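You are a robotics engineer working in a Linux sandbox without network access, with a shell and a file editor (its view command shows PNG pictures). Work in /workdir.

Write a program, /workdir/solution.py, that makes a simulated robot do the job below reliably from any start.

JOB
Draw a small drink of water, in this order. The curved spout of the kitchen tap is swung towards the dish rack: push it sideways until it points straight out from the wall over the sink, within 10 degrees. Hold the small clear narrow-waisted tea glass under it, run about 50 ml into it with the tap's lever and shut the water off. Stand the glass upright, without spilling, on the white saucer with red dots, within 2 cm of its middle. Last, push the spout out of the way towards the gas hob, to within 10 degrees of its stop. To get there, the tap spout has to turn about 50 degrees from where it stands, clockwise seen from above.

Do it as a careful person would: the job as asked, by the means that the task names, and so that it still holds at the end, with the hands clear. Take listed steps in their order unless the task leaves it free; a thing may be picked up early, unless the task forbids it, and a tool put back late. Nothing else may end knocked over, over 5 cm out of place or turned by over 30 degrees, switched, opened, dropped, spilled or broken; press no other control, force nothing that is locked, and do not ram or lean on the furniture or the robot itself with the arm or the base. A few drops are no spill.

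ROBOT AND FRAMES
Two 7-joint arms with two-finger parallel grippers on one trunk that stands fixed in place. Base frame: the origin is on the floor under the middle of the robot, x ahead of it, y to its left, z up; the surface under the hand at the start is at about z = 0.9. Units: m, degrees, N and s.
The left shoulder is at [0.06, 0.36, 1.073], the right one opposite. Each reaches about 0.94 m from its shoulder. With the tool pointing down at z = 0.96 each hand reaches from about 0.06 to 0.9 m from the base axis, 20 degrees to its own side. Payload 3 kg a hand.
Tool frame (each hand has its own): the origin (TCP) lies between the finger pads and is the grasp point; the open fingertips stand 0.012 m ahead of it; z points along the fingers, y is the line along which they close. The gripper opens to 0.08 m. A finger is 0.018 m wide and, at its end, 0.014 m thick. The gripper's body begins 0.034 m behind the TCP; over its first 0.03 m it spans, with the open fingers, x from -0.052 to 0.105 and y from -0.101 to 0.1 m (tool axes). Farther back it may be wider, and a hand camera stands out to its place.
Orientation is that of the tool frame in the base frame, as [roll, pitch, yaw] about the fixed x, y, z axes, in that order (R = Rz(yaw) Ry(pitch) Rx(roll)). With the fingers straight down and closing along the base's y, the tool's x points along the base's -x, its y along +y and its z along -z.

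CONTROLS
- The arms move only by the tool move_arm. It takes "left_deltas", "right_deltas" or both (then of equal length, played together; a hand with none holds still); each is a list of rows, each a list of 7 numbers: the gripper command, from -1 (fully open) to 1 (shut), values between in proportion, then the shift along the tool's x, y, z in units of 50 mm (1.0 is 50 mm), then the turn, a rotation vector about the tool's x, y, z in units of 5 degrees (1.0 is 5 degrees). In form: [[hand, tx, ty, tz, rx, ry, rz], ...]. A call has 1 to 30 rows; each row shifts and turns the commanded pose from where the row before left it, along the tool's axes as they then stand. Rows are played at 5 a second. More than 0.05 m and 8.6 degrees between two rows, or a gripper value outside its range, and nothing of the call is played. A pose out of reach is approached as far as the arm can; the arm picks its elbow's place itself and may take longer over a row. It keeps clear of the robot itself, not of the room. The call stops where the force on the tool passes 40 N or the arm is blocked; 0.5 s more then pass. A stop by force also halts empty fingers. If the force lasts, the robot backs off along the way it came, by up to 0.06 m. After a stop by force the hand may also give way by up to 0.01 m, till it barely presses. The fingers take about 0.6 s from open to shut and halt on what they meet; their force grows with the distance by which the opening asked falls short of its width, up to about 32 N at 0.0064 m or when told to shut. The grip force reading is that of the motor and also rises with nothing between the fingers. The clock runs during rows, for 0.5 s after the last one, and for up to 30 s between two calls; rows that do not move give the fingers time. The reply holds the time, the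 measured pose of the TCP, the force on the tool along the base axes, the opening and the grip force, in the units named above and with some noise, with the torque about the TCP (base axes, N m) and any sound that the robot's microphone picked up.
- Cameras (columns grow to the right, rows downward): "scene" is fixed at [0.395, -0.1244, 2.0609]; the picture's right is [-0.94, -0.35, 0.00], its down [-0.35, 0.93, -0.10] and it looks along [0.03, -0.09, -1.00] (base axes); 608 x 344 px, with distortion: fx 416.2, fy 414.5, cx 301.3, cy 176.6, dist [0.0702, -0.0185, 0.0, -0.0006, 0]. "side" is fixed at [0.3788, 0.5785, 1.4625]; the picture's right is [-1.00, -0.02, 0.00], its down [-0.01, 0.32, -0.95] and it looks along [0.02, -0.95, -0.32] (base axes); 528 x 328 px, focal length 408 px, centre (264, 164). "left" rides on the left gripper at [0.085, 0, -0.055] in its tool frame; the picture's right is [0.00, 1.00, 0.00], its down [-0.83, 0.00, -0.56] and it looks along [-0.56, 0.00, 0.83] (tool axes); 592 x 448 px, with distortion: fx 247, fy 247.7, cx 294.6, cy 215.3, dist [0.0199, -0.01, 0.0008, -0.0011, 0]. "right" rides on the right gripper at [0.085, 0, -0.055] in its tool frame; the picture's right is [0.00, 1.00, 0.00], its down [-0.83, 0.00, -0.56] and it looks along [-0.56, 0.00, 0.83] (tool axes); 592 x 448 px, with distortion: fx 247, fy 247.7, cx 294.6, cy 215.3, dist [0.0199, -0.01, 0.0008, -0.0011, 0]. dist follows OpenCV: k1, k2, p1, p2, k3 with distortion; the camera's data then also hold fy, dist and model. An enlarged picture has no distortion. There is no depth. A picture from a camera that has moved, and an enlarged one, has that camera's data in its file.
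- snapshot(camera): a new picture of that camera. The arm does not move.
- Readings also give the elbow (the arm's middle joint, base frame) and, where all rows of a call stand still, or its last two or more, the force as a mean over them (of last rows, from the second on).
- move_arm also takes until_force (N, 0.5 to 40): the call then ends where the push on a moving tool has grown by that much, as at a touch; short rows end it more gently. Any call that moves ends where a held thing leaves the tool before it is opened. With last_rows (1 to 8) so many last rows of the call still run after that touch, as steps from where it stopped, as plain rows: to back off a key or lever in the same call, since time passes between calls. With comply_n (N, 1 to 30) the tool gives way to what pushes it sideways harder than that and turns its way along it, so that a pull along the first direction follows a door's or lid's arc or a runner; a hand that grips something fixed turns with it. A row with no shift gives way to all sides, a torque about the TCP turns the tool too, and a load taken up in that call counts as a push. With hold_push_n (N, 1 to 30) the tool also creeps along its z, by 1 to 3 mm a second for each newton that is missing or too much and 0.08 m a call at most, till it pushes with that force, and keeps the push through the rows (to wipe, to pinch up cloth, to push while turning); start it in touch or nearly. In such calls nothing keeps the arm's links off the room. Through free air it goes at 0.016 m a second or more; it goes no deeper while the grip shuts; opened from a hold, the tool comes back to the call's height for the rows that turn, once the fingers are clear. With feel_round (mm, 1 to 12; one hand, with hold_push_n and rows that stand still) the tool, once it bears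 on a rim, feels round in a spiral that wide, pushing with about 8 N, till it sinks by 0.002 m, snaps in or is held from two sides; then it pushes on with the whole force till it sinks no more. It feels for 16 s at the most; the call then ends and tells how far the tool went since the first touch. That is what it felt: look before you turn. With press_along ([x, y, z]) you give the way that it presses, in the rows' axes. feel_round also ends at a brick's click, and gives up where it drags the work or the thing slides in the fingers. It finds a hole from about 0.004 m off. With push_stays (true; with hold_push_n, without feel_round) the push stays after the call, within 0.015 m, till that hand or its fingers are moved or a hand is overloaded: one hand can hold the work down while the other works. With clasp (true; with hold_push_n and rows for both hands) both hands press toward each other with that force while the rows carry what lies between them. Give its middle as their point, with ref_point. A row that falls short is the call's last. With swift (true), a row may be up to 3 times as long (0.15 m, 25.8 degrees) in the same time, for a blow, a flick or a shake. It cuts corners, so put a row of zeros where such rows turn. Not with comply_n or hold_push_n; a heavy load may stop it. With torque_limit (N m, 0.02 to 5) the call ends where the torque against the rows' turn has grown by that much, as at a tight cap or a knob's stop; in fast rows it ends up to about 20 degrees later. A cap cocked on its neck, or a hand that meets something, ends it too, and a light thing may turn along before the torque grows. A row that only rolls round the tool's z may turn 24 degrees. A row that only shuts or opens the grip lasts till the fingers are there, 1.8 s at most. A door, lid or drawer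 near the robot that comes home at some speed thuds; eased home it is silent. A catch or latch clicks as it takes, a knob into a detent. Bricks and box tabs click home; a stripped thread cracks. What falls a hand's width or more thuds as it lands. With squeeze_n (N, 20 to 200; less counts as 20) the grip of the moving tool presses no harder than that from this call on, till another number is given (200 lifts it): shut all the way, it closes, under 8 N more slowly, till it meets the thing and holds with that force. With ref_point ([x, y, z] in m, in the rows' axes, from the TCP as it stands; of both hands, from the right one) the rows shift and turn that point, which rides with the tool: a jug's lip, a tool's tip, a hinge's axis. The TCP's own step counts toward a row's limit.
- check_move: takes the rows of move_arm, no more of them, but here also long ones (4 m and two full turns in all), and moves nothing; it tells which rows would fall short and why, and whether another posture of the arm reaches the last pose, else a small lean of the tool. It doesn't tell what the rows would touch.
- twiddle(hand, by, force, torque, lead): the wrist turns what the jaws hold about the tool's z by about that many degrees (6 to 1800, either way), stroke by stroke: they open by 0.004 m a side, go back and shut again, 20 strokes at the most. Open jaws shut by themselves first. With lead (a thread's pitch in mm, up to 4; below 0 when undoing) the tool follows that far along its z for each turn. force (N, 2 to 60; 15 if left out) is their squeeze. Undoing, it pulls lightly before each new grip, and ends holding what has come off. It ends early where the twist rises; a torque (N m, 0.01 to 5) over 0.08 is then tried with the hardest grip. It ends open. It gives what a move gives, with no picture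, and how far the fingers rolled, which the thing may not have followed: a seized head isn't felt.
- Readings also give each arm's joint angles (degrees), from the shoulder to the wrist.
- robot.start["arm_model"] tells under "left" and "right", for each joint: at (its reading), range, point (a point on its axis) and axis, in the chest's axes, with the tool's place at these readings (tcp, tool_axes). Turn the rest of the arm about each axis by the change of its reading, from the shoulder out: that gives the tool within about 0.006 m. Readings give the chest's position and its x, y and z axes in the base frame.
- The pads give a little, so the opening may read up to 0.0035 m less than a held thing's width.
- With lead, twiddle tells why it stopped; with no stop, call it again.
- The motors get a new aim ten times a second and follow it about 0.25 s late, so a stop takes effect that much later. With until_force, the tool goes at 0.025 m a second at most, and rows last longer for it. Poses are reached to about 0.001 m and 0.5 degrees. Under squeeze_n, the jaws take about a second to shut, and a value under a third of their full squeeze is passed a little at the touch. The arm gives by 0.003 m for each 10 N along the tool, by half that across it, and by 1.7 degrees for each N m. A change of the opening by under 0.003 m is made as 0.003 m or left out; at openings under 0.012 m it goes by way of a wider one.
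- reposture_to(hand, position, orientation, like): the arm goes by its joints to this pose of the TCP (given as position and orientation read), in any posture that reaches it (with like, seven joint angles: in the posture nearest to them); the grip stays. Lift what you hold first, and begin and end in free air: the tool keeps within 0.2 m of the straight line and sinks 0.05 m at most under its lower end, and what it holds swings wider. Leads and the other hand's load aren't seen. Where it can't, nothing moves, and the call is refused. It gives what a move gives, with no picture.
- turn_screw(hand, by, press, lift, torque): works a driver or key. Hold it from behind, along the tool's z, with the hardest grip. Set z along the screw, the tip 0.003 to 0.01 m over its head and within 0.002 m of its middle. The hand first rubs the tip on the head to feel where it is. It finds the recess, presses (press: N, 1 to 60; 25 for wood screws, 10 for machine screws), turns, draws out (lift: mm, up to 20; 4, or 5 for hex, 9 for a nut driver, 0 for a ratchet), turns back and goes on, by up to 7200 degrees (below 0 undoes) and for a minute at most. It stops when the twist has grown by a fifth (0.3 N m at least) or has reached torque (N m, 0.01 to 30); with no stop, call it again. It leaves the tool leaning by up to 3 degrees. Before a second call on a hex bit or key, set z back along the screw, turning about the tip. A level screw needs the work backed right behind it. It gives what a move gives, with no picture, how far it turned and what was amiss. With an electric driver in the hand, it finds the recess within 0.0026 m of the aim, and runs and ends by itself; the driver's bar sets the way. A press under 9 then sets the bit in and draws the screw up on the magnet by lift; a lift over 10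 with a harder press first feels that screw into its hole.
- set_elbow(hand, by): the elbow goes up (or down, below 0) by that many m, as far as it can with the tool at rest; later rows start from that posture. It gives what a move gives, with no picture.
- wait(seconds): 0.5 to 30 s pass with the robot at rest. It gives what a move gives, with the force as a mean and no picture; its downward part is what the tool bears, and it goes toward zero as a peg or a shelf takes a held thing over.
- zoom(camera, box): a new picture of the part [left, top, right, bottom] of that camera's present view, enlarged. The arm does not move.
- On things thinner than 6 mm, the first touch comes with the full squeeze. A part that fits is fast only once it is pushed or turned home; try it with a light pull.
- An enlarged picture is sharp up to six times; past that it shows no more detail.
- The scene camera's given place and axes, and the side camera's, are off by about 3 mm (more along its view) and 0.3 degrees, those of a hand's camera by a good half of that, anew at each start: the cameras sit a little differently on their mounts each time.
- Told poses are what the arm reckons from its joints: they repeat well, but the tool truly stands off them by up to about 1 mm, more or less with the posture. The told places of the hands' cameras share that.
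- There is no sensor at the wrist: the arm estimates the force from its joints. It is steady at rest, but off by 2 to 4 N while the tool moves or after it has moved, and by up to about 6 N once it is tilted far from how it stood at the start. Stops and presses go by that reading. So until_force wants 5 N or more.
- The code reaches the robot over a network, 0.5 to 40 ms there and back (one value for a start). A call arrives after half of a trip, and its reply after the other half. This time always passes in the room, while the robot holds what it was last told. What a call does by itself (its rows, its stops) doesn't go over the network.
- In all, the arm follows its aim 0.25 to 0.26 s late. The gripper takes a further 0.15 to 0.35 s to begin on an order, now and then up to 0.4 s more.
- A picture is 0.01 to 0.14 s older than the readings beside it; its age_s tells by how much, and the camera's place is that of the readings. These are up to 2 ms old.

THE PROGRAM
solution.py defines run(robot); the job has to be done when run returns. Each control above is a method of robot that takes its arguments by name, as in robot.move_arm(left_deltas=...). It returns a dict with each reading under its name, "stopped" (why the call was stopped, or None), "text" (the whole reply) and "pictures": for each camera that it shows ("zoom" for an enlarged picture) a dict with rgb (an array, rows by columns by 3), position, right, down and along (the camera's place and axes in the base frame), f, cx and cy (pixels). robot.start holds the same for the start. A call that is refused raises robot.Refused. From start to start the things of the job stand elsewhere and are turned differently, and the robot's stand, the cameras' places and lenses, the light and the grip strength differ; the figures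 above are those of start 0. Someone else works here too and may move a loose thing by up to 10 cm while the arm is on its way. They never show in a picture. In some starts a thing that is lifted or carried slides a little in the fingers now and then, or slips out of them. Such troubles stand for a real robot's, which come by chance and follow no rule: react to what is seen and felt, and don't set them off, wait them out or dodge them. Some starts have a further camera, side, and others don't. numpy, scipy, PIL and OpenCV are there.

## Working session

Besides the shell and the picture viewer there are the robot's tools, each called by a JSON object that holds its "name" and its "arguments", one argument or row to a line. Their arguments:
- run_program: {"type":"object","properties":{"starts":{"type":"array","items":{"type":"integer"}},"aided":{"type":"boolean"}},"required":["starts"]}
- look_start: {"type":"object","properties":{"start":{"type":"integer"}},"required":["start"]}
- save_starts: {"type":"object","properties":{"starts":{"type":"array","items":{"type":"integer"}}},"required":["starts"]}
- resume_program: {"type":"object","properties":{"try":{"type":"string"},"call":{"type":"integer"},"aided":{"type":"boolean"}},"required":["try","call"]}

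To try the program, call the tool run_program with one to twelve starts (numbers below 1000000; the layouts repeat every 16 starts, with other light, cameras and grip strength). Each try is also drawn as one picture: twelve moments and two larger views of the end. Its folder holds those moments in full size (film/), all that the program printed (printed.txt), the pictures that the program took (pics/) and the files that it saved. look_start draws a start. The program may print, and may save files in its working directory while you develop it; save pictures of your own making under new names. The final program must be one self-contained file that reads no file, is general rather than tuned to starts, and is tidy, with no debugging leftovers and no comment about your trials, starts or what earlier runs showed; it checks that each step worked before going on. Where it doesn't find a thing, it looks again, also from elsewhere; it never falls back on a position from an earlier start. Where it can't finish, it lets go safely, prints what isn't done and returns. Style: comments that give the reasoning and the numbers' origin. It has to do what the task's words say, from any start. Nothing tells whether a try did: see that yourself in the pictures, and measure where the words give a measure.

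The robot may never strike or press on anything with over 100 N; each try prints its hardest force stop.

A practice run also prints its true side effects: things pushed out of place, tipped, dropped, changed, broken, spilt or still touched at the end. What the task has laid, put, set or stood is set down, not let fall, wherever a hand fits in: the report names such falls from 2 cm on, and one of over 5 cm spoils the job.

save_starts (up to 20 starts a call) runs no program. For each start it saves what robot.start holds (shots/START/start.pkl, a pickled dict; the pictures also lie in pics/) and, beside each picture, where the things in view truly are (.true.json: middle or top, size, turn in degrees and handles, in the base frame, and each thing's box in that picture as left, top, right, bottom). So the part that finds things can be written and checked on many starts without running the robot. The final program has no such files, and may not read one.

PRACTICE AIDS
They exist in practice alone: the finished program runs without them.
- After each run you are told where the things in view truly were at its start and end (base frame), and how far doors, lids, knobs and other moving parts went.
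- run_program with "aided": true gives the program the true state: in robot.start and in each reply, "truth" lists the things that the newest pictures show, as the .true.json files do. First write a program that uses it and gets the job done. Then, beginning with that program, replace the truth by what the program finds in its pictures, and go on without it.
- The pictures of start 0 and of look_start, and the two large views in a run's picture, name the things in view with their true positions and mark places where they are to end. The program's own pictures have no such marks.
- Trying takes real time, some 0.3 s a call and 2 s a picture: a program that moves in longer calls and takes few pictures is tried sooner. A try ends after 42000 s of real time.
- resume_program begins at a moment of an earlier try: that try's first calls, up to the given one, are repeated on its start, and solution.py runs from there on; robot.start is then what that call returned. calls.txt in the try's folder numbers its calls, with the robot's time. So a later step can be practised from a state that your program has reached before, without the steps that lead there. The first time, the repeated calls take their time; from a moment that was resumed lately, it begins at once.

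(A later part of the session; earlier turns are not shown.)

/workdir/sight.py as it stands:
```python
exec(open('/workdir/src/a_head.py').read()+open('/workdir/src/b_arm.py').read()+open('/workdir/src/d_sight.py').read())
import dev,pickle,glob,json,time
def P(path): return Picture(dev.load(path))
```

View /workdir/v/d135.png

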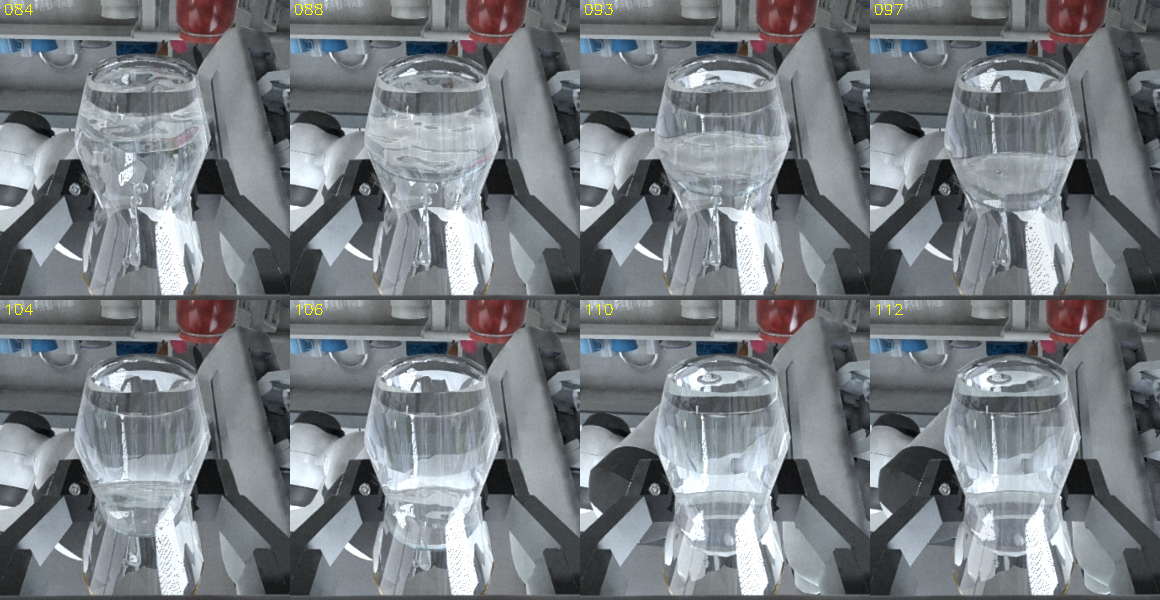

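{"name": "run_program", "arguments": {
  "starts": [1001,2018,3035,4052,5069,6086,7103,8120,9137,10154,11171,12188]
}}

```text
start 1001: the program ran to its end; ended at 203 s after 152 calls; force stops 0; side effects: none; picture: runs/041_start1001/film.png
truly, at the start (base frame, m): tap spout middle [0.638, -0.274, 1.117], turned to 50.0 degrees (shut -35.0, open 50.0); tea glass middle [0.475, -0.467, 0.943], turned 73.0 degrees; tea saucer middle [0.332, -0.635, 0.908], turned 101.0 degrees; glass wall cupboard door middle [0.478, -0.421, 1.754], turned to 0.0 degrees (shut 0.0, open 92.0)
truly, at the end (base frame, m): tap spout middle [0.619, -0.149, 1.117], turned to -32.1 degrees (shut -35.0, open 50.0); tea glass middle [0.331, -0.636, 0.948], turned 163.0 degrees; tea saucer middle [0.332, -0.635, 0.908], turned 101.0 degrees; blue dish cloth middle [0.324, 0.117, 0.916], its own corners [[0.237, 0.147, 0.901], [0.285, 0.047, 0.902], [0.404, 0.029, 0.901], [0.364, 0.229, 0.924]], 51% lying open; back left hob knob middle [0.47, 0.275, 0.97], turned to 0.0 degrees (shut 0.0, open 160.0); front right hob knob middle [0.555, 0.275, 0.97], turned to 0.0 degrees (shut 0.0, open 160.0); silk posy in foam middle [0.69, 0.06, 1.026], turned -90.0 degrees; lace pot middle [0.69, 0.058, 0.963], turned -90.0 degrees; back right hob knob middle [0.64, 0.275, 0.97], turned to 0.0 degrees (shut 0.0, open 160.0); kitchen tap lever middle [0.644, -0.271, 0.967], turned to -0.0 degrees (shut 0.0, open 48.0); steel soup pot lid middle [0.405, 0.455, 1.089], turned -90.0 degrees; steel soup pot middle [0.405, 0.455, 1.027], turned -90.0 degrees; soap pump middle [0.7, -0.355, 1.06], slid to -0.0 (shut 0.0, open 0.014)
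truly, parts that move: tap spout turns from -35 (shut) to 50 (open) degrees: 50 at the start, -32.1 to 50 on the way, -32.1 at the end; glass wall cupboard door turns from 0 (shut) to 92 (open) degrees: 0 at the start, 0 to 0 on the way, 0 at the end; hob spark button slides from 0 (shut) to 3 (open) mm: -0 at the start, -0 to -0 on the way, -0 at the end; front left hob knob turns from 0 (shut) to 160 (open) degrees: 0 at the start, 0 to 0 on the way, 0 at the end; back left hob knob turns from 0 (shut) to 160 (open) degrees: 0 at the start, 0 to 0 on the way, 0 at the end; front right hob knob turns from 0 (shut) to 160 (open) degrees: 0 at the start, 0 to 0 on the way, 0 at the end; back right hob knob turns from 0 (shut) to 160 (open) degrees: 0 at the start, 0 to 0 on the way, 0 at the end; hob drawer slides from 0 (shut) to 379 (open) mm: 0 at the start, 0 to 0 on the way, 0 at the end

start 2018: the program ran to its end; ended at 203 s after 151 calls; force stops 0; side effects: none; picture: runs/041_start2018/film.png
truly, at the start (base frame, m): tap spout middle [0.638, -0.173, 1.117], turned to 50.0 degrees (shut -35.0, open 50.0); tea glass middle [0.343, -0.512, 0.943], turned -81.0 degrees; tea saucer middle [0.353, -0.354, 0.908], turned -112.0 degrees; glass wall cupboard door middle [0.478, -0.321, 1.754], turned to 0.0 degrees (shut 0.0, open 92.0)
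truly, at the end (base frame, m): tap spout middle [0.617, -0.051, 1.117], turned to -30.4 degrees (shut -35.0, open 50.0); tea glass middle [0.355, -0.354, 0.948], turned -51.0 degrees; tea saucer middle [0.353, -0.354, 0.908], turned -112.0 degrees; blue dish cloth middle [0.324, 0.217, 0.916], its own corners [[0.237, 0.247, 0.901], [0.285, 0.147, 0.902], [0.404, 0.129, 0.901], [0.364, 0.329, 0.924]], 51% lying open; back left hob knob middle [0.47, 0.375, 0.97], turned to 0.0 degrees (shut 0.0, open 160.0); kitchen tap lever middle [0.644, -0.17, 0.968], turned to 0.0 degrees (shut 0.0, open 48.0); silk posy in foam middle [0.69, 0.16, 1.026], turned -90.0 degrees; lace pot middle [0.69, 0.158, 0.963], turned -90.0 degrees; back right hob knob middle [0.64, 0.375, 0.97], turned to 0.0 degrees (shut 0.0, open 160.0); soap pump middle [0.7, -0.255, 1.06], slid to -0.0 (shut 0.0, open 0.014); washing-up liquid dispenser middle [0.715, -0.255, 0.968], turned -90.0 degrees
truly, parts that move: tap spout turns from -35 (shut) to 50 (open) degrees: 50 at the start, -30.4 to 50 on the way, -30.4 at the end; glass wall cupboard door turns from 0 (shut) to 92 (open) degrees: 0 at the start, 0 to 0 on the way, 0 at the end; hob spark button slides from 0 (shut) to 3 (open) mm: -0 at the start, -0 to -0 on the way, -0 at the end; front left hob knob turns from 0 (shut) to 160 (open) degrees: 0 at the start, 0 to 0 on the way, 0 at the end; back left hob knob turns from 0 (shut) to 160 (open) degrees: 0 at the start, 0 to 0 on the way, 0 at the end; front right hob knob turns from 0 (shut) to 160 (open) degrees: 0 at the start, 0 to 0 on the way, 0 at the end; back right hob knob turns from 0 (shut) to 160 (open) degrees: 0 at the start, 0 to 0 on the way, 0 at the end; soap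 pump slides from 0 (shut) to 14 (open) mm: -0 at the start, -0 to -0 on the way, -0 at the end

start 3035: the program ran to its end; ended at 198 s after 141 calls; force stops 0; side effects: none; picture: runs/041_start3035/film.png
truly, at the start (base frame, m): tap spout middle [0.638, -0.223, 1.117], turned to 50.0 degrees (shut -35.0, open 50.0); tea glass middle [0.29, -0.704, 0.943], turned 71.0 degrees; tea saucer middle [0.376, -0.46, 0.908], turned -67.0 degrees; serving spoon middle [0.53, -0.571, 1.005], turned 119.0 degrees; glass wall cupboard door middle [0.478, -0.371, 1.754], turned to 0.0 degrees (shut 0.0, open 92.0); serving spoon middle [0.574, -0.574, 1.009], turned 34.0 degrees
truly, at the end (base frame, m): tap spout middle [0.618, -0.1, 1.117], turned to -31.7 degrees (shut -35.0, open 50.0); tea glass middle [0.378, -0.456, 0.948], turned 101.0 degrees; tea saucer middle [0.376, -0.46, 0.908], turned -67.0 degrees; blue dish cloth middle [0.324, 0.167, 0.916], its own corners [[0.237, 0.197, 0.901], [0.285, 0.097, 0.902], [0.404, 0.079, 0.901], [0.364, 0.279, 0.924]], 51% lying open; front right hob knob middle [0.555, 0.325, 0.97], turned to 0.0 degrees (shut 0.0, open 160.0); silk posy in foam middle [0.69, 0.11, 1.026], turned -90.0 degrees; lace pot middle [0.69, 0.108, 0.963], turned -90.0 degrees; back right hob knob middle [0.64, 0.325, 0.97], turned to 0.0 degrees (shut 0.0, open 160.0); kitchen tap lever middle [0.644, -0.22, 0.967], turned to -0.0 degrees (shut 0.0, open 48.0); steel soup pot lid middle [0.405, 0.505, 1.089], turned -90.0 degrees; steel soup pot middle [0.405, 0.505, 1.027], turned -90.0 degrees; soap pump middle [0.7, -0.305, 1.06], slid to -0.0 (shut 0.0, open 0.014)
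truly, parts that move: tap spout turns from -35 (shut) to 50 (open) degrees: 50 at the start, -31.7 to 50 on the way, -31.7 at the end; glass wall cupboard door turns from 0 (shut) to 92 (open) degrees: 0 at the start, 0 to 0 on the way, 0 at the end; hob spark button slides from 0 (shut) to 3 (open) mm: -0 at the start, -0 to -0 on the way, -0 at the end; front left hob knob turns from 0 (shut) to 160 (open) degrees: 0 at the start, 0 to 0 on the way, 0 at the end; back left hob knob turns from 0 (shut) to 160 (open) degrees: 0 at the start, 0 to 0 on the way, 0 at the end; front right hob knob turns from 0 (shut) to 160 (open) degrees: 0 at the start, 0 to 0 on the way, 0 at the end; back right hob knob turns from 0 (shut) to 160 (open) degrees: 0 at the start, 0 to 0 on the way, 0 at the end; soap pump slides from 0 (shut) to 14 (open) mm: -0 at the start, -0 to -0 on the way, -0 at the end

start 4052: the program ran to its end; ended at 203 s after 155 calls; force stops 0; side effects: none; picture: runs/041_start4052/film.png
truly, at the start (base frame, m): tap spout middle [0.638, -0.224, 1.117], turned to 50.0 degrees (shut -35.0, open 50.0); tea glass middle [0.335, -0.478, 0.943], turned -122.0 degrees; tea saucer middle [0.321, -0.604, 0.908], turned 171.0 degrees; glass wall cupboard door middle [0.478, -0.371, 1.754], turned to 0.0 degrees (shut 0.0, open 92.0)
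truly, at the end (base frame, m): tap spout middle [0.618, -0.1, 1.117], turned to -31.3 degrees (shut -35.0, open 50.0); tea glass middle [0.323, -0.605, 0.948], turned 148.0 degrees; tea saucer middle [0.321, -0.604, 0.908], turned 171.0 degrees; blue dish cloth middle [0.324, 0.167, 0.916], its own corners [[0.237, 0.197, 0.901], [0.285, 0.097, 0.902], [0.404, 0.079, 0.901], [0.364, 0.279, 0.924]], 51% lying open; silk posy in foam middle [0.69, 0.11, 1.026], turned -90.0 degrees; lace pot middle [0.69, 0.108, 0.963], turned -90.0 degrees; back right hob knob middle [0.64, 0.325, 0.97], turned to 0.0 degrees (shut 0.0, open 160.0); kitchen tap lever middle [0.644, -0.221, 0.967], turned to -0.0 degrees (shut 0.0, open 48.0); soap pump middle [0.7, -0.305, 1.06], slid to -0.0 (shut 0.0, open 0.014)
truly, parts that move: tap spout turns from -35 (shut) to 50 (open) degrees: 50 at the start, -31.3 to 50 on the way, -31.3 at the end; glass wall cupboard door turns from 0 (shut) to 92 (open) degrees: 0 at the start, 0 to 0 on the way, 0 at the end; front left hob knob turns from 0 (shut) to 160 (open) degrees: 0 at the start, 0 to 0 on the way, 0 at the end; hob spark button slides from 0 (shut) to 3 (open) mm: -0 at the start, -0 to -0 on the way, -0 at the end; back left hob knob turns from 0 (shut) to 160 (open) degrees: 0 at the start, 0 to 0 on the way, 0 at the end; front right hob knob turns from 0 (shut) to 160 (open) degrees: 0 at the start, 0 to 0 on the way, 0 at the end; back right hob knob turns from 0 (shut) to 160 (open) degrees: 0 at the start, 0 to 0 on the way, 0 at the end; kitchen tap lever turns from 0 (shut) to 48 (open) degrees: -0 at the start, -0 to 3.7 on the way, -0 at the end

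start 5069: the program ran to its end; ended at 188 s after 138 calls; force stops 0; side effects: none; picture: runs/041_start5069/film.png
truly, at the start (base frame, m): tap spout middle [0.738, -0.223, 1.117], turned to 50.0 degrees (shut -35.0, open 50.0); tea glass middle [0.479, -0.438, 0.943], turned 112.0 degrees; tea saucer middle [0.409, -0.67, 0.908], turned 21.0 degrees; glass wall cupboard door middle [0.578, -0.371, 1.754], turned to 0.0 degrees (shut 0.0, open 92.0); serving spoon middle [0.63, -0.571, 1.005], turned 119.0 degrees
truly, at the end (base frame, m): tap spout middle [0.719, -0.099, 1.117], turned to -32.4 degrees (shut -35.0, open 50.0); tea glass middle [0.406, -0.67, 0.948], turned 142.0 degrees; tea saucer middle [0.409, -0.67, 0.908], turned 21.0 degrees; blue dish cloth middle [0.424, 0.167, 0.916], its own corners [[0.337, 0.197, 0.901], [0.385, 0.097, 0.902], [0.504, 0.079, 0.901], [0.464, 0.279, 0.924]], 51% lying open; back left hob knob middle [0.57, 0.325, 0.97], turned to 0.0 degrees (shut 0.0, open 160.0); front right hob knob middle [0.655, 0.325, 0.97], turned to 0.0 degrees (shut 0.0, open 160.0); silk posy in foam middle [0.79, 0.11, 1.026], turned -90.0 degrees; lace pot middle [0.79, 0.108, 0.963], turned -90.0 degrees; back right hob knob middle [0.74, 0.325, 0.97], turned to 0.0 degrees (shut 0.0, open 160.0); kitchen tap lever middle [0.744, -0.22, 0.967], turned to -0.0 degrees (shut 0.0, open 48.0); steel soup pot lid middle [0.505, 0.505, 1.089], turned -90.0 degrees; steel soup pot middle [0.505, 0.505, 1.027], turned -90.0 degrees; soap pump middle [0.8, -0.305, 1.06], slid to -0.0 (shut 0.0, open 0.014)
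truly, parts that move: tap spout turns from -35 (shut) to 50 (open) degrees: 50 at the start, -32.4 to 50 on the way, -32.4 at the end; glass wall cupboard door turns from 0 (shut) to 92 (open) degrees: 0 at the start, 0 to 0 on the way, 0 at the end; hob spark button slides from 0 (shut) to 3 (open) mm: -0 at the start, -0 to -0 on the way, -0 at the end; front left hob knob turns from 0 (shut) to 160 (open) degrees: 0 at the start, 0 to 0 on the way, 0 at the end; back left hob knob turns from 0 (shut) to 160 (open) degrees: 0 at the start, 0 to 0 on the way, 0 at the end; front right hob knob turns from 0 (shut) to 160 (open) degrees: 0 at the start, 0 to 0 on the way, 0 at the end; back right hob knob turns from 0 (shut) to 160 (open) degrees: 0 at the start, 0 to 0 on the way, 0 at the end; hob drawer slides from 0 (shut) to 379 (open) mm: 0 at the start, 0 to 0 on the way, 0 at the end

start 6086: the program ran to its end; ended at 80 s after 57 calls; force stops 0; side effects: tea glass tipped; picture: runs/041_start6086/film.png
truly, at the start (base frame, m): tap spout middle [0.688, -0.173, 1.117], turned to 50.0 degrees (shut -35.0, open 50.0); tea glass middle [0.291, -0.608, 0.943], turned 163.0 degrees; tea saucer middle [0.469, -0.362, 0.908], turned -15.0 degrees; glass wall cupboard door middle [0.528, -0.321, 1.754], turned to 0.0 degrees (shut 0.0, open 92.0); serving spoon middle [0.58, -0.521, 1.005], turned 119.0 degrees; serving spoon middle [0.624, -0.524, 1.009], turned 34.0 degrees; serving spoon middle [0.602, -0.556, 1.003], turned -82.0 degrees
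truly, at the end (base frame, m): tap spout middle [0.654, -0.104, 1.117], turned to 2.1 degrees (shut -35.0, open 50.0); tea glass middle [0.389, -0.587, 0.923], turned -74.0 degrees; tea saucer middle [0.469, -0.362, 0.908], turned -15.0 degrees; blue dish cloth middle [0.374, 0.217, 0.916], its own corners [[0.287, 0.247, 0.901], [0.335, 0.147, 0.902], [0.454, 0.129, 0.901], [0.414, 0.329, 0.924]], 51% lying open; hob spark button middle [0.355, 0.375, 0.964], slid to -0.0 (shut 0.0, open 0.003); front left hob knob middle [0.435, 0.375, 0.97], turned to 0.0 degrees (shut 0.0, open 160.0); back left hob knob middle [0.52, 0.375, 0.97], turned to 0.0 degrees (shut 0.0, open 160.0); front right hob knob middle [0.605, 0.375, 0.97], turned to 0.0 degrees (shut 0.0, open 160.0); serving spoon middle [0.58, -0.521, 1.005], turned 119.0 degrees; steel soup pot lid middle [0.455, 0.555, 1.089], turned -90.0 degrees; silk posy in foam middle [0.74, 0.16, 1.026], turned -90.0 degrees; lace pot middle [0.74, 0.158, 0.963], turned -90.0 degrees; steel soup pot middle [0.455, 0.555, 1.027], turned -90.0 degrees; back right hob knob middle [0.69, 0.375, 0.97], turned to 0.0 degrees (shut 0.0, open 160.0); serving spoon middle [0.624, -0.524, 1.009], turned 34.0 degrees; jar of pepper paste middle [0.63, -0.4, 0.95], turned -94.0 degrees
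truly, parts that move: tap spout turns from -35 (shut) to 50 (open) degrees: 50 at the start, 2.1 to 50 on the way, 2.1 at the end; glass wall cupboard door turns from 0 (shut) to 92 (open) degrees: 0 at the start, 0 to 0 on the way, 0 at the end; hob spark button slides from 0 (shut) to 3 (open) mm: -0 at the start, -0 to -0 on the way, -0 at the end; front left hob knob turns from 0 (shut) to 160 (open) degrees: 0 at the start, 0 to 0 on the way, 0 at the end; back left hob knob turns from 0 (shut) to 160 (open) degrees: 0 at the start, 0 to 0 on the way, 0 at the end; front right hob knob turns from 0 (shut) to 160 (open) degrees: 0 at the start, 0 to 0 on the way, 0 at the end; back right hob knob turns from 0 (shut) to 160 (open) degrees: 0 at the start, 0 to 0 on the way, 0 at the end; soap pump slides from 0 (shut) to 14 (open) mm: -0 at the start, -0 to -0 on the way, -0 at the end
Trouble: the glass slipped out of the fingers; looking for it.
Not done: fill the glass and stand it on the saucer; push the spout towards the hob. Reason: the glass is not to be seen.

start 7103: the program ran to its end; ended at 188 s after 144 calls; force stops 0; side effects: none; picture: runs/041_start7103/film.png
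truly, at the start (base frame, m): tap spout middle [0.638, -0.224, 1.117], turned to 50.0 degrees (shut -35.0, open 50.0); tea glass middle [0.201, -0.568, 0.943], turned 64.0 degrees; tea saucer middle [0.386, -0.415, 0.908], turned 126.0 degrees; glass wall cupboard door middle [0.478, -0.371, 1.754], turned to 0.0 degrees (shut 0.0, open 92.0); serving spoon middle [0.53, -0.571, 1.005], turned 119.0 degrees
truly, at the end (base frame, m): tap spout middle [0.618, -0.1, 1.117], turned to -31.5 degrees (shut -35.0, open 50.0); tea glass middle [0.389, -0.416, 0.948], turned 93.0 degrees; tea saucer middle [0.386, -0.415, 0.908], turned 126.0 degrees; blue dish cloth middle [0.324, 0.167, 0.916], its own corners [[0.237, 0.197, 0.901], [0.285, 0.097, 0.902], [0.404, 0.079, 0.901], [0.364, 0.279, 0.924]], 51% lying open; kitchen tap lever middle [0.644, -0.221, 0.967], turned to -0.0 degrees (shut 0.0, open 48.0); silk posy in foam middle [0.69, 0.11, 1.026], turned -90.0 degrees; lace pot middle [0.69, 0.108, 0.963], turned -90.0 degrees; back right hob knob middle [0.64, 0.325, 0.97], turned to 0.0 degrees (shut 0.0, open 160.0); soap pump middle [0.7, -0.305, 1.06], slid to -0.0 (shut 0.0, open 0.014); washing-up liquid dispenser middle [0.715, -0.305, 0.968], turned -90.0 degrees
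truly, parts that move: tap spout turns from -35 (shut) to 50 (open) degrees: 50 at the start, -31.5 to 50 on the way, -31.5 at the end; glass wall cupboard door turns from 0 (shut) to 92 (open) degrees: 0 at the start, 0 to 0 on the way, 0 at the end; hob spark button slides from 0 (shut) to 3 (open) mm: -0 at the start, -0 to -0 on the way, -0 at the end; front left hob knob turns from 0 (shut) to 160 (open) degrees: 0 at the start, 0 to 0 on the way, 0 at the end; back left hob knob turns from 0 (shut) to 160 (open) degrees: 0 at the start, 0 to 0 on the way, 0 at the end; front right hob knob turns from 0 (shut) to 160 (open) degrees: 0 at the start, 0 to 0 on the way, 0 at the end; back right hob knob turns from 0 (shut) to 160 (open) degrees: 0 at the start, 0 to 0 on the way, 0 at the end; soap pump slides from 0 (shut) to 14 (open) mm: -0 at the start, -0 to -0 on the way, -0 at the end

start 8120: the program ran to its end; ended at 188 s after 146 calls; force stops 0; side effects: none; picture: runs/041_start8120/film.png
truly, at the start (base frame, m): tap spout middle [0.688, -0.273, 1.117], turned to 50.0 degrees (shut -35.0, open 50.0); tea glass middle [0.329, -0.559, 0.943], turned -7.0 degrees; tea saucer middle [0.37, -0.413, 0.908], turned 91.0 degrees; glass wall cupboard door middle [0.528, -0.421, 1.754], turned to 0.0 degrees (shut 0.0, open 92.0)
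truly, at the end (base frame, m): tap spout middle [0.668, -0.15, 1.117], turned to -31.2 degrees (shut -35.0, open 50.0); tea glass middle [0.372, -0.416, 0.948], turned 53.0 degrees; tea saucer middle [0.37, -0.413, 0.908], turned 91.0 degrees; blue dish cloth middle [0.374, 0.117, 0.916], its own corners [[0.287, 0.147, 0.901], [0.335, 0.047, 0.902], [0.454, 0.029, 0.901], [0.414, 0.229, 0.924]], 51% lying open; front right hob knob middle [0.605, 0.275, 0.97], turned to 0.0 degrees (shut 0.0, open 160.0); silk posy in foam middle [0.74, 0.06, 1.026], turned -90.0 degrees; lace pot middle [0.74, 0.058, 0.963], turned -90.0 degrees; back right hob knob middle [0.69, 0.275, 0.97], turned to 0.0 degrees (shut 0.0, open 160.0); kitchen tap lever middle [0.694, -0.27, 0.967], turned to -0.0 degrees (shut 0.0, open 48.0); soap pump middle [0.75, -0.355, 1.06], slid to -0.0 (shut 0.0, open 0.014)
truly, parts that move: tap spout turns from -35 (shut) to 50 (open) degrees: 50 at the start, -31.2 to 50 on the way, -31.2 at the end; glass wall cupboard door turns from 0 (shut) to 92 (open) degrees: 0 at the start, 0 to 0 on the way, 0 at the end; hob spark button slides from 0 (shut) to 3 (open) mm: -0 at the start, -0 to -0 on the way, -0 at the end; front left hob knob turns from 0 (shut) to 160 (open) degrees: 0 at the start, 0 to 0 on the way, 0 at the end; back left hob knob turns from 0 (shut) to 160 (open) degrees: 0 at the start, 0 to 0 on the way, 0 at the end; front right hob knob turns from 0 (shut) to 160 (open) degrees: 0 at the start, 0 to 0 on the way, 0 at the end; back right hob knob turns from 0 (shut) to 160 (open) degrees: 0 at the start, 0 to 0 on the way, 0 at the end; hob drawer slides from 0 (shut) to 379 (open) mm: 0 at the start, 0 to 0 on the way, 0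 at the end

start 9137: the program ran to its end; ended at 194 s after 146 calls; force stops 0; side effects: none; picture: runs/041_start9137/film.png
truly, at the start (base frame, m): tap spout middle [0.638, -0.223, 1.117], turned to 50.0 degrees (shut -35.0, open 50.0); tea glass middle [0.172, -0.565, 0.943], turned 72.0 degrees; tea saucer middle [0.334, -0.628, 0.908], turned -53.0 degrees; glass wall cupboard door middle [0.478, -0.371, 1.754], turned to 0.0 degrees (shut 0.0, open 92.0); serving spoon middle [0.53, -0.571, 1.005], turned 119.0 degrees; serving spoon middle [0.574, -0.574, 1.009], turned 34.0 degrees; serving spoon middle [0.552, -0.606, 1.003], turned -82.0 degrees
truly, at the end (base frame, m): tap spout middle [0.619, -0.099, 1.117], turned to -32.0 degrees (shut -35.0, open 50.0); tea glass middle [0.331, -0.627, 0.948], turned -19.0 degrees; tea saucer middle [0.334, -0.628, 0.908], turned -53.0 degrees; blue dish cloth middle [0.324, 0.167, 0.916], its own corners [[0.237, 0.197, 0.901], [0.285, 0.097, 0.902], [0.404, 0.079, 0.901], [0.364, 0.279, 0.924]], 51% lying open; front left hob knob middle [0.385, 0.325, 0.97], turned to 0.0 degrees (shut 0.0, open 160.0); back left hob knob middle [0.47, 0.325, 0.97], turned to 0.0 degrees (shut 0.0, open 160.0); front right hob knob middle [0.555, 0.325, 0.97], turned to 0.0 degrees (shut 0.0, open 160.0); kitchen tap lever middle [0.644, -0.22, 0.967], turned to -0.0 degrees (shut 0.0, open 48.0); silk posy in foam middle [0.69, 0.11, 1.026], turned -90.0 degrees; lace pot middle [0.69, 0.108, 0.963], turned -90.0 degrees; back right hob knob middle [0.64, 0.325, 0.97], turned to 0.0 degrees (shut 0.0, open 160.0); soap pump middle [0.7, -0.305, 1.06], slid to -0.0 (shut 0.0, open 0.014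); steel soup pot lid middle [0.405, 0.505, 1.089], turned -90.0 degrees; steel soup pot middle [0.405, 0.505, 1.027], turned -90.0 degrees; washing-up liquid dispenser middle [0.715, -0.305, 0.968], turned -90.0 degrees; hob drawer middle [0.426, 0.329, 0.764], slid to 0.0 (shut 0.0, open 0.379)
truly, parts that move: tap spout turns from -35 (shut) to 50 (open) degrees: 50 at the start, -32 to 50 on the way, -32 at the end; glass wall cupboard door turns from 0 (shut) to 92 (open) degrees: 0 at the start, 0 to 0 on the way, 0 at the end; front left hob knob turns from 0 (shut) to 160 (open) degrees: 0 at the start, 0 to 0 on the way, 0 at the end; hob spark button slides from 0 (shut) to 3 (open) mm: -0 at the start, -0 to -0 on the way, -0 at the end; back left hob knob turns from 0 (shut) to 160 (open) degrees: 0 at the start, 0 to 0 on the way, 0 at the end; front right hob knob turns from 0 (shut) to 160 (open) degrees: 0 at the start, 0 to 0 on the way, 0 at the end; back right hob knob turns from 0 (shut) to 160 (open) degrees: 0 at the start, 0 to 0 on the way, 0 at the end; soap pump slides from 0 (shut) to 14 (open) mm: -0 at the start, -0 to -0 on the way, -0 at the end

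start 10154: the program ran to its end; ended at 183 s after 137 calls; force stops 0; side effects: none; picture: runs/041_start10154/film.png
truly, at the start (base frame, m): tap spout middle [0.688, -0.224, 1.117], turned to 50.0 degrees (shut -35.0, open 50.0); tea glass middle [0.365, -0.659, 0.943], turned -133.0 degrees; tea saucer middle [0.49, -0.473, 0.908], turned -90.0 degrees; corner wall cupboard door middle [0.528, -0.662, 1.754], turned to 0.0 degrees (shut 0.0, open 92.0); glass wall cupboard door middle [0.528, -0.371, 1.754], turned to 0.0 degrees (shut 0.0, open 92.0); serving spoon middle [0.58, -0.571, 1.005], turned 119.0 degrees
truly, at the end (base frame, m): tap spout middle [0.669, -0.099, 1.117], turned to -32.0 degrees (shut -35.0, open 50.0); tea glass middle [0.487, -0.469, 0.948], turned 167.0 degrees; tea saucer middle [0.49, -0.473, 0.908], turned -90.0 degrees; silk posy in foam middle [0.74, 0.11, 1.026], turned -90.0 degrees; lace pot middle [0.74, 0.108, 0.963], turned -90.0 degrees; steel soup pot lid middle [0.455, 0.505, 1.089], turned -90.0 degrees; kitchen tap lever middle [0.694, -0.221, 0.967], turned to -0.0 degrees (shut 0.0, open 48.0); steel soup pot middle [0.455, 0.505, 1.027], turned -90.0 degrees; soap pump middle [0.75, -0.305, 1.06], slid to -0.0 (shut 0.0, open 0.014); hob drawer middle [0.476, 0.329, 0.764], slid to 0.0 (shut 0.0, open 0.379)
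truly, parts that move: tap spout turns from -35 (shut) to 50 (open) degrees: 50 at the start, -32 to 50 on the way, -32 at the end; corner wall cupboard door turns from 0 (shut) to 92 (open) degrees: 0 at the start, 0 to 0 on the way, 0 at the end; glass wall cupboard door turns from 0 (shut) to 92 (open) degrees: 0 at the start, 0 to 0 on the way, 0 at the end; front left hob knob turns from 0 (shut) to 160 (open) degrees: 0 at the start, 0 to 0 on the way, 0 at the end; hob spark button slides from 0 (shut) to 3 (open) mm: -0 at the start, -0 to -0 on the way, -0 at the end; back left hob knob turns from 0 (shut) to 160 (open) degrees: 0 at the start, 0 to 0 on the way, 0 at the end; front right hob knob turns from 0 (shut) to 160 (open) degrees: 0 at the start, 0 to 0 on the way, 0 at the end; back right hob knob turns from 0 (shut) to 160 (open) degrees: 0 at the start, 0 to 0 on the way, 0 at the end

start 11171: the program ran to its end; ended at 197 s after 147 calls; force stops 0; side effects: none; picture: runs/041_start11171/film.png
truly, at the start (base frame, m): tap spout middle [0.738, -0.224, 1.117], turned to 50.0 degrees (shut -35.0, open 50.0); tea glass middle [0.402, -0.417, 0.943], turned 165.0 degrees; tea saucer middle [0.462, -0.586, 0.908], turned 158.0 degrees; glass wall cupboard door middle [0.578, -0.371, 1.754], turned to 0.0 degrees (shut 0.0, open 92.0)
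truly, at the end (base frame, m): tap spout middle [0.718, -0.1, 1.117], turned to -31.5 degrees (shut -35.0, open 50.0); tea glass middle [0.464, -0.588, 0.948], turned 98.0 degrees; tea saucer middle [0.462, -0.586, 0.908], turned 158.0 degrees; blue dish cloth middle [0.424, 0.167, 0.916], its own corners [[0.337, 0.197, 0.901], [0.385, 0.097, 0.902], [0.504, 0.079, 0.901], [0.464, 0.279, 0.924]], 51% lying open; front right hob knob middle [0.655, 0.325, 0.97], turned to 0.0 degrees (shut 0.0, open 160.0); silk posy in foam middle [0.79, 0.11, 1.026], turned -90.0 degrees; lace pot middle [0.79, 0.108, 0.963], turned -90.0 degrees; back right hob knob middle [0.74, 0.325, 0.97], turned to 0.0 degrees (shut 0.0, open 160.0); kitchen tap lever middle [0.744, -0.221, 0.967], turned to -0.0 degrees (shut 0.0, open 48.0)
truly, parts that move: tap spout turns from -35 (shut) to 50 (open) degrees: 50 at the start, -31.5 to 50 on the way, -31.5 at the end; glass wall cupboard door turns from 0 (shut) to 92 (open) degrees: 0 at the start, 0 to 0 on the way, 0 at the end; hob spark button slides from 0 (shut) to 3 (open) mm: -0 at the start, -0 to -0 on the way, -0 at the end; front left hob knob turns from 0 (shut) to 160 (open) degrees: 0 at the start, 0 to 0 on the way, 0 at the end; back left hob knob turns from 0 (shut) to 160 (open) degrees: 0 at the start, 0 to 0 on the way, 0 at the end; front right hob knob turns from 0 (shut) to 160 (open) degrees: 0 at the start, 0 to 0 on the way, 0 at the end; back right hob knob turns from 0 (shut) to 160 (open) degrees: 0 at the start, 0 to 0 on the way, 0 at the end; hob drawer slides from 0 (shut) to 379 (open) mm: 0 at the start, 0 to 0 on the way, 0 at the end

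start 12188: the program ran to its end; ended at 190 s after 144 calls; force stops 0; side effects: none; picture: runs/041_start12188/film.png
truly, at the start (base frame, m): tap spout middle [0.788, -0.173, 1.117], turned to 50.0 degrees (shut -35.0, open 50.0); tea glass middle [0.538, -0.584, 0.943], turned -141.0 degrees; tea saucer middle [0.492, -0.417, 0.908], turned -150.0 degrees; serving spoon middle [0.68, -0.521, 1.005], turned 119.0 degrees
truly, at the end (base frame, m): tap spout middle [0.768, -0.05, 1.117], turned to -31.6 degrees (shut -35.0, open 50.0); tea glass middle [0.497, -0.417, 0.948], turned -20.0 degrees; tea saucer middle [0.492, -0.417, 0.908], turned -150.0 degrees; blue dish cloth middle [0.474, 0.217, 0.916], its own corners [[0.387, 0.247, 0.901], [0.435, 0.147, 0.902], [0.554, 0.129, 0.901], [0.514, 0.329, 0.924]], 51% lying open; back left hob knob middle [0.62, 0.375, 0.97], turned to 0.0 degrees (shut 0.0, open 160.0); front right hob knob middle [0.705, 0.375, 0.97], turned to 0.0 degrees (shut 0.0, open 160.0); silk posy in foam middle [0.84, 0.16, 1.026], turned -90.0 degrees; lace pot middle [0.84, 0.158, 0.963], turned -90.0 degrees; back right hob knob middle [0.79, 0.375, 0.97], turned to 0.0 degrees (shut 0.0, open 160.0); kitchen tap lever middle [0.794, -0.17, 0.967], turned to -0.0 degrees (shut 0.0, open 48.0); steel soup pot lid middle [0.555, 0.555, 1.089], turned -90.0 degrees; steel soup pot middle [0.555, 0.555, 1.027], turned -90.0 degrees; soap pump middle [0.85, -0.255, 1.06], slid to -0.0 (shut 0.0, open 0.014)
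truly, parts that move: tap spout turns from -35 (shut) to 50 (open) degrees: 50 at the start, -31.6 to 50 on the way, -31.6 at the end; hob spark button slides from 0 (shut) to 3 (open) mm: -0 at the start, -0 to -0 on the way, -0 at the end; front left hob knob turns from 0 (shut) to 160 (open) degrees: 0 at the start, 0 to 0 on the way, 0 at the end; back left hob knob turns from 0 (shut) to 160 (open) degrees: 0 at the start, 0 to 0 on the way, 0 at the end; front right hob knob turns from 0 (shut) to 160 (open) degrees: 0 at the start, 0 to 0 on the way, 0 at the end; back right hob knob turns from 0 (shut) to 160 (open) degrees: 0 at the start, 0 to 0 on the way, 0 at the end; hob drawer slides from 0 (shut) to 379 (open) mm: 0 at the start, 0 to 0 on the way, 0 at the end; kitchen tap lever turns from 0 (shut) to 48 (open) degrees: -0 at the start, -0 to 3.9 on the way, -0 at the end
```

```bash
cd /workdir && tail -28 runs/041_start6086/calls.txt; ls runs/041_start6086/pics runs/041_start6086/film runs/041_start6086; ls runs/; ls; python3 t65.py $(ls -d runs/041_* | grep -v 6086)
```

```text
30 51.2 s move_arm
31 51.2 s snapshot
32 53.4 s move_arm
33 53.4 s snapshot
34 55.8 s move_arm
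35 57.5 s move_arm
36 59.0 s wait
37 60.7 s move_arm
38 62.9 s move_arm
39 63.7 s reposture_to
40 64.4 s move_arm
41 66.2 s reposture_to
42 67.9 s reposture_to
43 69.6 s reposture_to
44 70.3 s move_arm
45 70.3 s snapshot
46 71.7 s reposture_to
47 72.4 s move_arm
48 72.5 s snapshot
49 74.2 s reposture_to
50 75.0 s move_arm
51 75.0 s snapshot
52 76.7 s reposture_to
53 77.4 s move_arm
54 77.4 s snapshot
55 79.3 s reposture_to
56 80.0 s move_arm
57 80.0 s snapshot
runs/041_start6086:
calls.txt
film
film.png
pics
printed.txt
solution.py

runs/041_start6086/film:
00_0s.png
01_5s.png
02_17s.png
03_23s.png
04_28s.png
05_41s.png
06_47s.png
07_59s.png
08_64s.png
09_70s.png
10_80s.png
11_80s.png

runs/041_start6086/pics:
000_left.json
000_left.png
000_right.json
000_right.png
000_scene.json
000_scene.png
000_side.json
000_side.png
016_right.json
016_right.png
022_right.json
022_right.png
028_right.json
028_right.png
037_right.json
037_right.png
039_right.json
039_right.png
042_right.json
042_right.png
057_right.json
057_right.png
060_right.json
060_right.png
064_right.json
064_right.png
067_right.json
067_right.png
071_right.json
071_right.png
002_start0
003_start0
004_start0
005_start0
006_start0
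007_start0
008_start0
009_start0
010_start0
011_start0
012_start0
013_start0
015_start0
016_start0
016_start1
016_start2
017_start0
017_start1
017_start2
018_start0
018_start3
019_start0
019_start4
019_start5
020_start6
020_start7
020_start8
020_start9
021_start10
021_start11
021_start12
021_start13
021_start14
021_start15
022_start10
022_start11
022_start16
022_start17
022_start18
022_start19
022_start20
022_start21
023_start10
023_start22
023_start23
023_start24
023_start25
023_start26
023_start27
023_start28
024_start12
024_start14
025_start28
025_start29
025_start30
025_start31
025_start32
025_start33
025_start34
025_start35
026_start37
026_start38
026_start42
027_start37
027_start38
027_start42
028_start31
028_start32
028_start43
028_start44
028_start45
028_start46
029_start100
029_start101
029_start102
029_start103
029_start104
029_start105
029_start106
029_start107
030_start100
031_start100
031_start45
031_start46
031_start8
032_start108
032_start109
032_start110
032_start111
032_start112
032_start113
032_start114
032_start115
033_start116
033_start117
033_start118
033_start119
033_start120
033_start121
033_start122
033_start123
034_start116
036_start105
036_start119
036_start22
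036_start37
036_start45
037_start116
038_start119
038_start31
039_start124
039_start125
039_start126
039_start127
039_start128
039_start129
039_start130
039_start131
040_start132
040_start133
040_start134
040_start135
040_start136
040_start137
040_start138
040_start139
041_start1001
041_start10154
041_start11171
041_start12188
041_start2018
041_start3035
041_start4052
041_start5069
041_start6086
041_start7103
041_start8120
041_start9137
__pycache__
build.sh
dev.py
exp.py
exp2.py
final_v2.py
kin.py
lib0.py
mock.py
mont.py
pics
plan_dev.py
rec.py
runmock.py
runs
shots
sight.py
solution.py
src
start0
t1.py
t10.py
t11.py
t12.py
t2.py
t20.py
t21.py
t22.py
t3.py
t30.py
t31.py
t32.py
t33.py
t34.py
t35.py
t35b.py
t36.py
t37.py
t38.py
t39.py
t4.py
t40.py
t5.py
t50.py
t51.py
t52.py
t53.py
t54.py
t55.py
t56.py
t57.py
t58.py
t59.py
t6.py
t60.py
t61.py
t62.py
t63.py
t64.py
t65.py
t66.py
t67.py
t7.py
t8.py
t9.py
v
x_belief.py
x_fault.py
x_pour.py
x_resume.py
x_walk.py
x_zoom.py
041_start1001 ml by change 49 by edge 48 spout 0.4 
041_start10154 ml by change 35 by edge 46 spout -0.6 
041_start11171 ml by change 8 by edge 51 spout -0.4 
041_start12188 ml by change 50 by edge 49 spout -0.1 
041_start2018 ml by change 47 by edge 46 spout -0.4 
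041_start3035 ml by change None by edge 49 spout -1.8 
041_start4052 ml by change 51 by edge 49 spout -0.4 
041_start5069 ml by change 50 by edge 49 spout -1.1 
041_start7103 ml by change 53 by edge 49 spout -2.0 
041_start8120 ml by change 52 by edge 49 spout -0.6 
041_start9137 ml by change 8 by edge 48 spout -1.0 
```

View /workdir/runs/041_start6086/film.png

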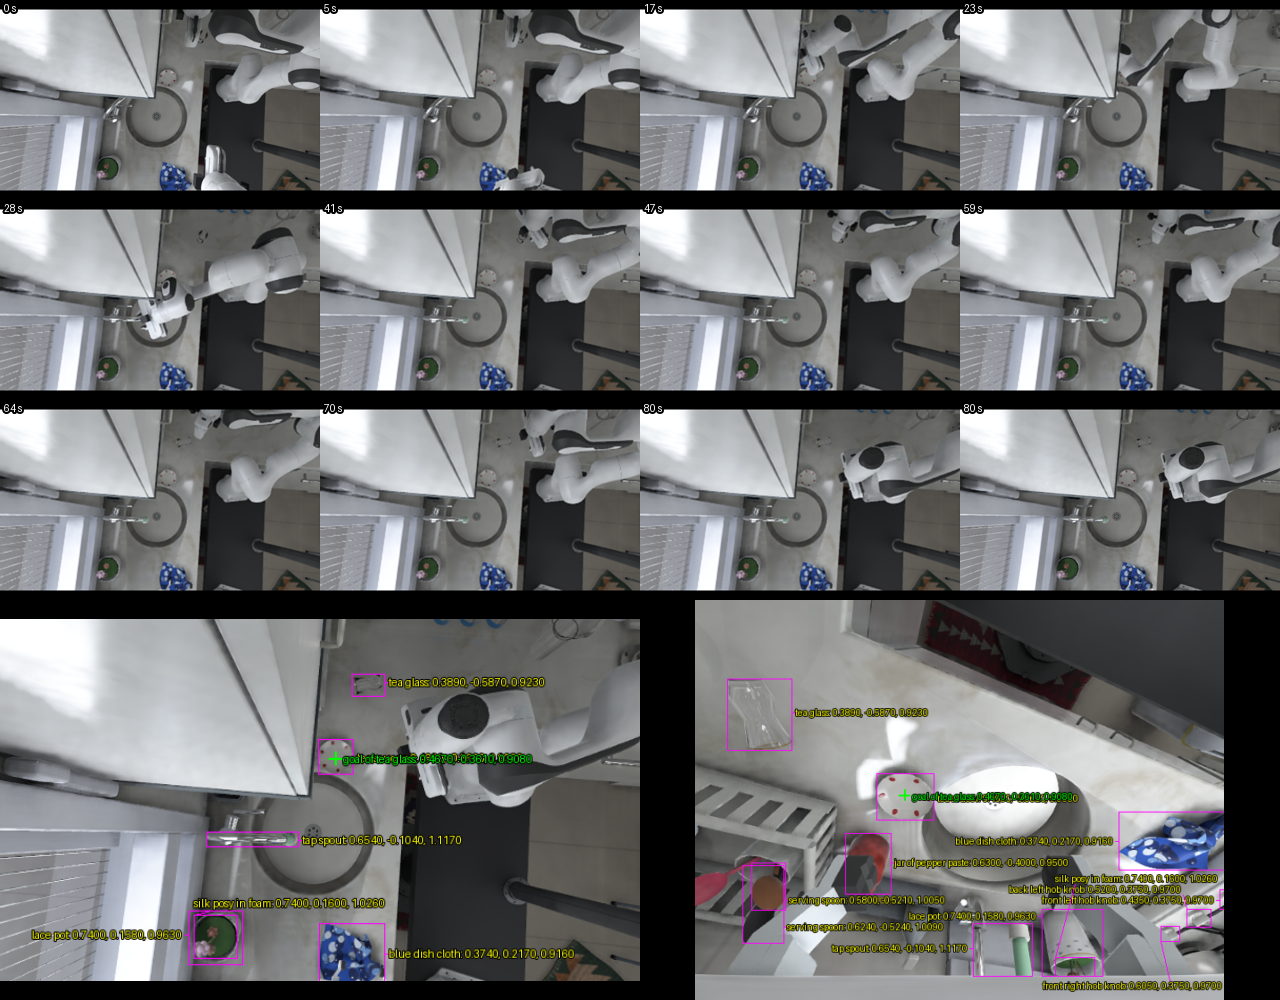

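```bash
cd /workdir && cp v/m.png v/m041.png && cat sight.py | head -30; cat src/dbg.py; cat x_resume.py; python3 - <<'E'
import glob,cv2,numpy as np
T=[]
for n in ('042','057','060','064'):
    im=cv2.imread(f'runs/041_start6086/pics/{n}_right.png'); cv2.putText(im,n,(3,14),0,0.5,(0,255,255)); T.append(im)
cv2.imwrite('v/ly.png',np.vstack([np.hstack(T[:2]),np.hstack(T[2:])]))
E
```

```text
exec(open('/workdir/src/a_head.py').read()+open('/workdir/src/b_arm.py').read()+open('/workdir/src/d_sight.py').read())
import dev,pickle,glob,json,time
def P(path): return Picture(dev.load(path))


np.set_printoptions(precision=4,suppress=True,linewidth=170)
_call=Body.call
_say=print
def print(*a):
    with open('log.txt','a') as f: _say(*a,file=f)
    if a and str(a[0]).startswith(('Trouble','Not done','  MOVED','STOP')): _say(*a)
TRUTH={}; NOW=[0]; PHASE=['']
def _logged(self,name,**a):
    try: r=_call(self,name,**a)
    except self.robot.Refused as e: print('STOP refused',name,e,a.get('like')); raise
    self.n=getattr(self,'n',0)+1; NOW[0]=r.get('t',NOW[0])
    if self.n==1:
        for t in self.robot.start.get('truth',[]): TRUTH[t['name']]=t
    for t in r.get('truth',[]):
        o=TRUTH.get(t['name'])
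        if o and t['name'] not in('tea glass','tap spout','kitchen tap lever','serving spoon','yoghurt tub','blue patterned glass') and np.linalg.norm(np.array(o['centre'])-t['centre'])>0.004: print('  MOVED',t['name'],o['centre'],t['centre'])
        TRUTH[t['name']]=t
    g=[t for t in r.get('truth',[]) if t['name']=='tea glass']
    if g and 'left_position' in r:
        c=np.array(g[0]['centre']); hold=[x for x in (self.left,self.right) if x.has_glass and x.opening==0]
        now=(hold[0].side,hold[0].pose[1].T@(c-hold[0].pose[0])) if hold else ('free',c)
        last=getattr(self,'rel',None)
        if last and last[0]==now[0] and np.linalg.norm(last[1]-now[1])>0.004: print('  MOVED #%d'%self.n,PHASE[0],now[0],np.round((now[1]-last[1])*1000),'tilt',g[0]['tilt'])
        self.rel=now
    if name in('move_arm','reposture_to'):
        h=a.get('hand') or ('left' if 'left_deltas' in a else 'right')
        extra=[l for l in r['text'].split('\n') if l and not l.startswith(('left_','right_','chest','t:','stops so','left joints','right joints','stopped'))]
        g=[t for t in r.get('truth',[]) if t['name']=='tea glass']
        print('#%d'%self.n,r['t'],name[:4],h[0],r[h+'_position'],'F',r[h+'_ft_force'],'w',r[h+'_grip_width'],r[h+'_finger_force'],'q',[round(x) for x in r[h+'_joint angles']],('dq %.1f'%np.abs(np.array(a['like'])-r[h+'_joint angles']).max()) if 'like' in a else '',(g[0]['centre'],g[0]['tilt']) if g else '',r['stopped'] or '',extra or '')
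        if 'like' in a and np.abs(np.array(a['like'])-r[h+'_joint angles']).max()>6: print('STOP deviates #%d'%self.n,np.round(a['like']))
        if r['stopped'] and 'as much as was asked' not in r['stopped'] or extra: print('STOP #%d'%self.n,r['stopped'],extra)
    return r
Body.call=_logged
def tr(name):
    for k,t in TRUTH.items():
        if name in k: return t
    return {}
def _wrap(name,show):
    f=globals()[name]
    def g(*a,**k):
        r=f(*a,**k); t=show(r,a)
        if not isinstance(t,str): print('  ',name,str(t).replace('array','').replace('np.float64',''),'%.2f'%getattr(globals()[name],'score',0))
        return r
    globals()[name]=g
def _e(v,name,dz=0):
    if v is None: return None
    t=tr(name)
    return (np.round(v,4),'err',np.round((v-t['centre']-[0,0,dz])*1000,1)) if t else np.round(v,4)
_wrap('fit_rim',lambda r,a:r and (_e(r[0],'tea glass',0.0425),'tilt %.1f'%np.degrees(np.arccos(r[1][2])),tr('tea glass').get('tilt')))
_wrap('find_saucer',lambda r,a:_e(r,'saucer',-0.008))
_wrap('find_spout',lambda r,a:(r,tr('spout').get('now')))
_wrap('rising_level',lambda r,a:(NOW[0],r and float(round(r,4)),r and float(round(millilitres(r),1)),tr('lever').get('now')))
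_wrap('find_rim',lambda r,a:_e(r,'tea glass',0.0425) if a[2]<0.02 or a[2]>0.2 else '')
_wrap('find_sink',lambda r,a:r)
_wrap('find_yaw',lambda r,a:r)
for _n in ('find_kitchen','park_left','swing_spout','pick_glass','pass_to_left','fill_glass','pass_to_right','serve','touch_down','release','hover_over_saucer','clear_spout','shut_water'):
    def _mk(n):
        f=getattr(Job,n)
        def g(self,*a,**k):
            print('==',n); PHASE[0]=n; return f(self,*a,**k)
        setattr(Job,n,g)
    _mk(_n)
import json as _json
_init=Picture.__init__
def _pinit(self,data):
    _init(self,data); self.key=[list(map(float,data['position'])),data.get('age_s')]; self.sum=int(np.asarray(data['rgb']).sum())
Picture.__init__=_pinit
def _rec(name):
    f=globals()[name]
    def g(p,*a):
        with open('sight.jsonl','a') as o:
            o.write(_json.dumps(dict(f=name,key=p.key,sum=p.sum,place=p.place.tolist(),args=[np.asarray(x).tolist() for x in a],t=NOW[0],glass=tr('tea glass'),saucer=tr('saucer'),lever=tr('lever').get('now')))+'\n')
        r=f(p,*a); return r
    globals()[name]=g
for _n in ('find_rim','fit_rim','find_saucer','unroll_glass'): _rec(_n)


EXTRA={'arm_model': {'left': {'at': [46.99, -7.25, 6.99, 81.52, 0.93, 105.67, 54.24], 'range': [[-164.0, 164.0], [-99.0, 99.0], [-164.0, 164.0], [6.0, 174.0], [-164.0, 164.0], [-33.0, 179.0], [-209.0, 119.0]], 'point': [[0.06, 0.36, 0.0], [0.06, 0.36, 0.0], [0.0328, 0.3892, 0.3135], [0.0809, 0.3229, 0.3238], [0.2832, 0.0405, 0.507], [0.2832, 0.0405, 0.507], [0.3347, -0.0309, 0.4]], 'axis': [[0.0, 0.0, -1.0], [0.7312, 0.6821, 0.0], [0.0861, -0.0923, -0.992], [0.8081, 0.5888, 0.0154], [-0.5636, 0.7806, -0.2702], [0.8108, 0.5853, -0.0003], [0.0002, 0.0002, 1.0]], 'slides': [False, False, False, False, False, False, False], 'tcp': [0.3346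, -0.0309, 0.3], 'tool_axes': [[-1.0, -0.0011, 0.0002], [-0.0011, 1.0, -0.0002], [-0.0002, -0.0002, -1.0]]}, 'right': {'at': [5.35, -45.41, -9.17, 117.66, -6.84, 107.27, -3.18], 'range': [[-164.0, 164.0], [-99.0, 99.0], [-164.0, 164.0], [6.0, 174.0], [-164.0, 164.0], [-33.0, 179.0], [-209.0, 119.0]], 'point': [[0.06, -0.36, 0.0], [0.06, -0.36, 0.0], [-0.1641, -0.381, 0.2218], [-0.1059, -0.3887, 0.2798], [0.2354, -0.4173, 0.4721], [0.2354, -0.4173, 0.4721], [0.3233, -0.4222, 0.3651]], 'axis': [[0.0, 0.0, 1.0], [-0.0933, 0.9956, 0.0], [-0.709, -0.0664, 0.702], [0.0193, 0.9934, 0.1135], [0.9535, -0.0525, 0.2969], [0.055, 0.9985, -0.0002], [0.0001, -0.0002, -1.0]], 'slides': [False, False, False, False, False, False, False], 'tcp': [0.3233, -0.4222, 0.2651], 'tool_axes': [[-1.0, -0.0005, -0.0001], [-0.0005, 1.0, -0.0002], [0.0001, -0.0002, -1.0]]}}, 'chest position': [0.0001, 0.0001, 1.073], 'chest axes': [[1.0, 0.0, 0.0], [0.0, 1.0, 0.0], [0.0, 0.0, 1.0]]}
def _fk(self):
    self.kitchen=self.body.kitchen=Kitchen([0.7030272595624938, -0.14886735487417221],-0.05000000000255511); self.kitchen.spout_angle=0.0
    self.height_error=0.0
    r=self.right; r.opening=0; r.has_glass=True; self.holder=r
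    self.note_glass(r.pose[0]+0.008*UP,UP)
Job.find_kitchen=_fk
Job.centre_spout=lambda self:None
_pg=Job.pick_glass
def _once(self,rim=None):
    Job.pick_glass=_pg
    self.first_place=np.r_[self.right.pose[0][:2],COUNTER_Z]
    self.right.move(raised(self.right.aim,1.028-self.right.aim[0][2]),speed=0.06)
    self.check_hold()
Job.pick_glass=_once
_run=run
def run(robot):
    for k,v in EXTRA.items(): robot.start.setdefault(k,v)
    _run(robot)
```

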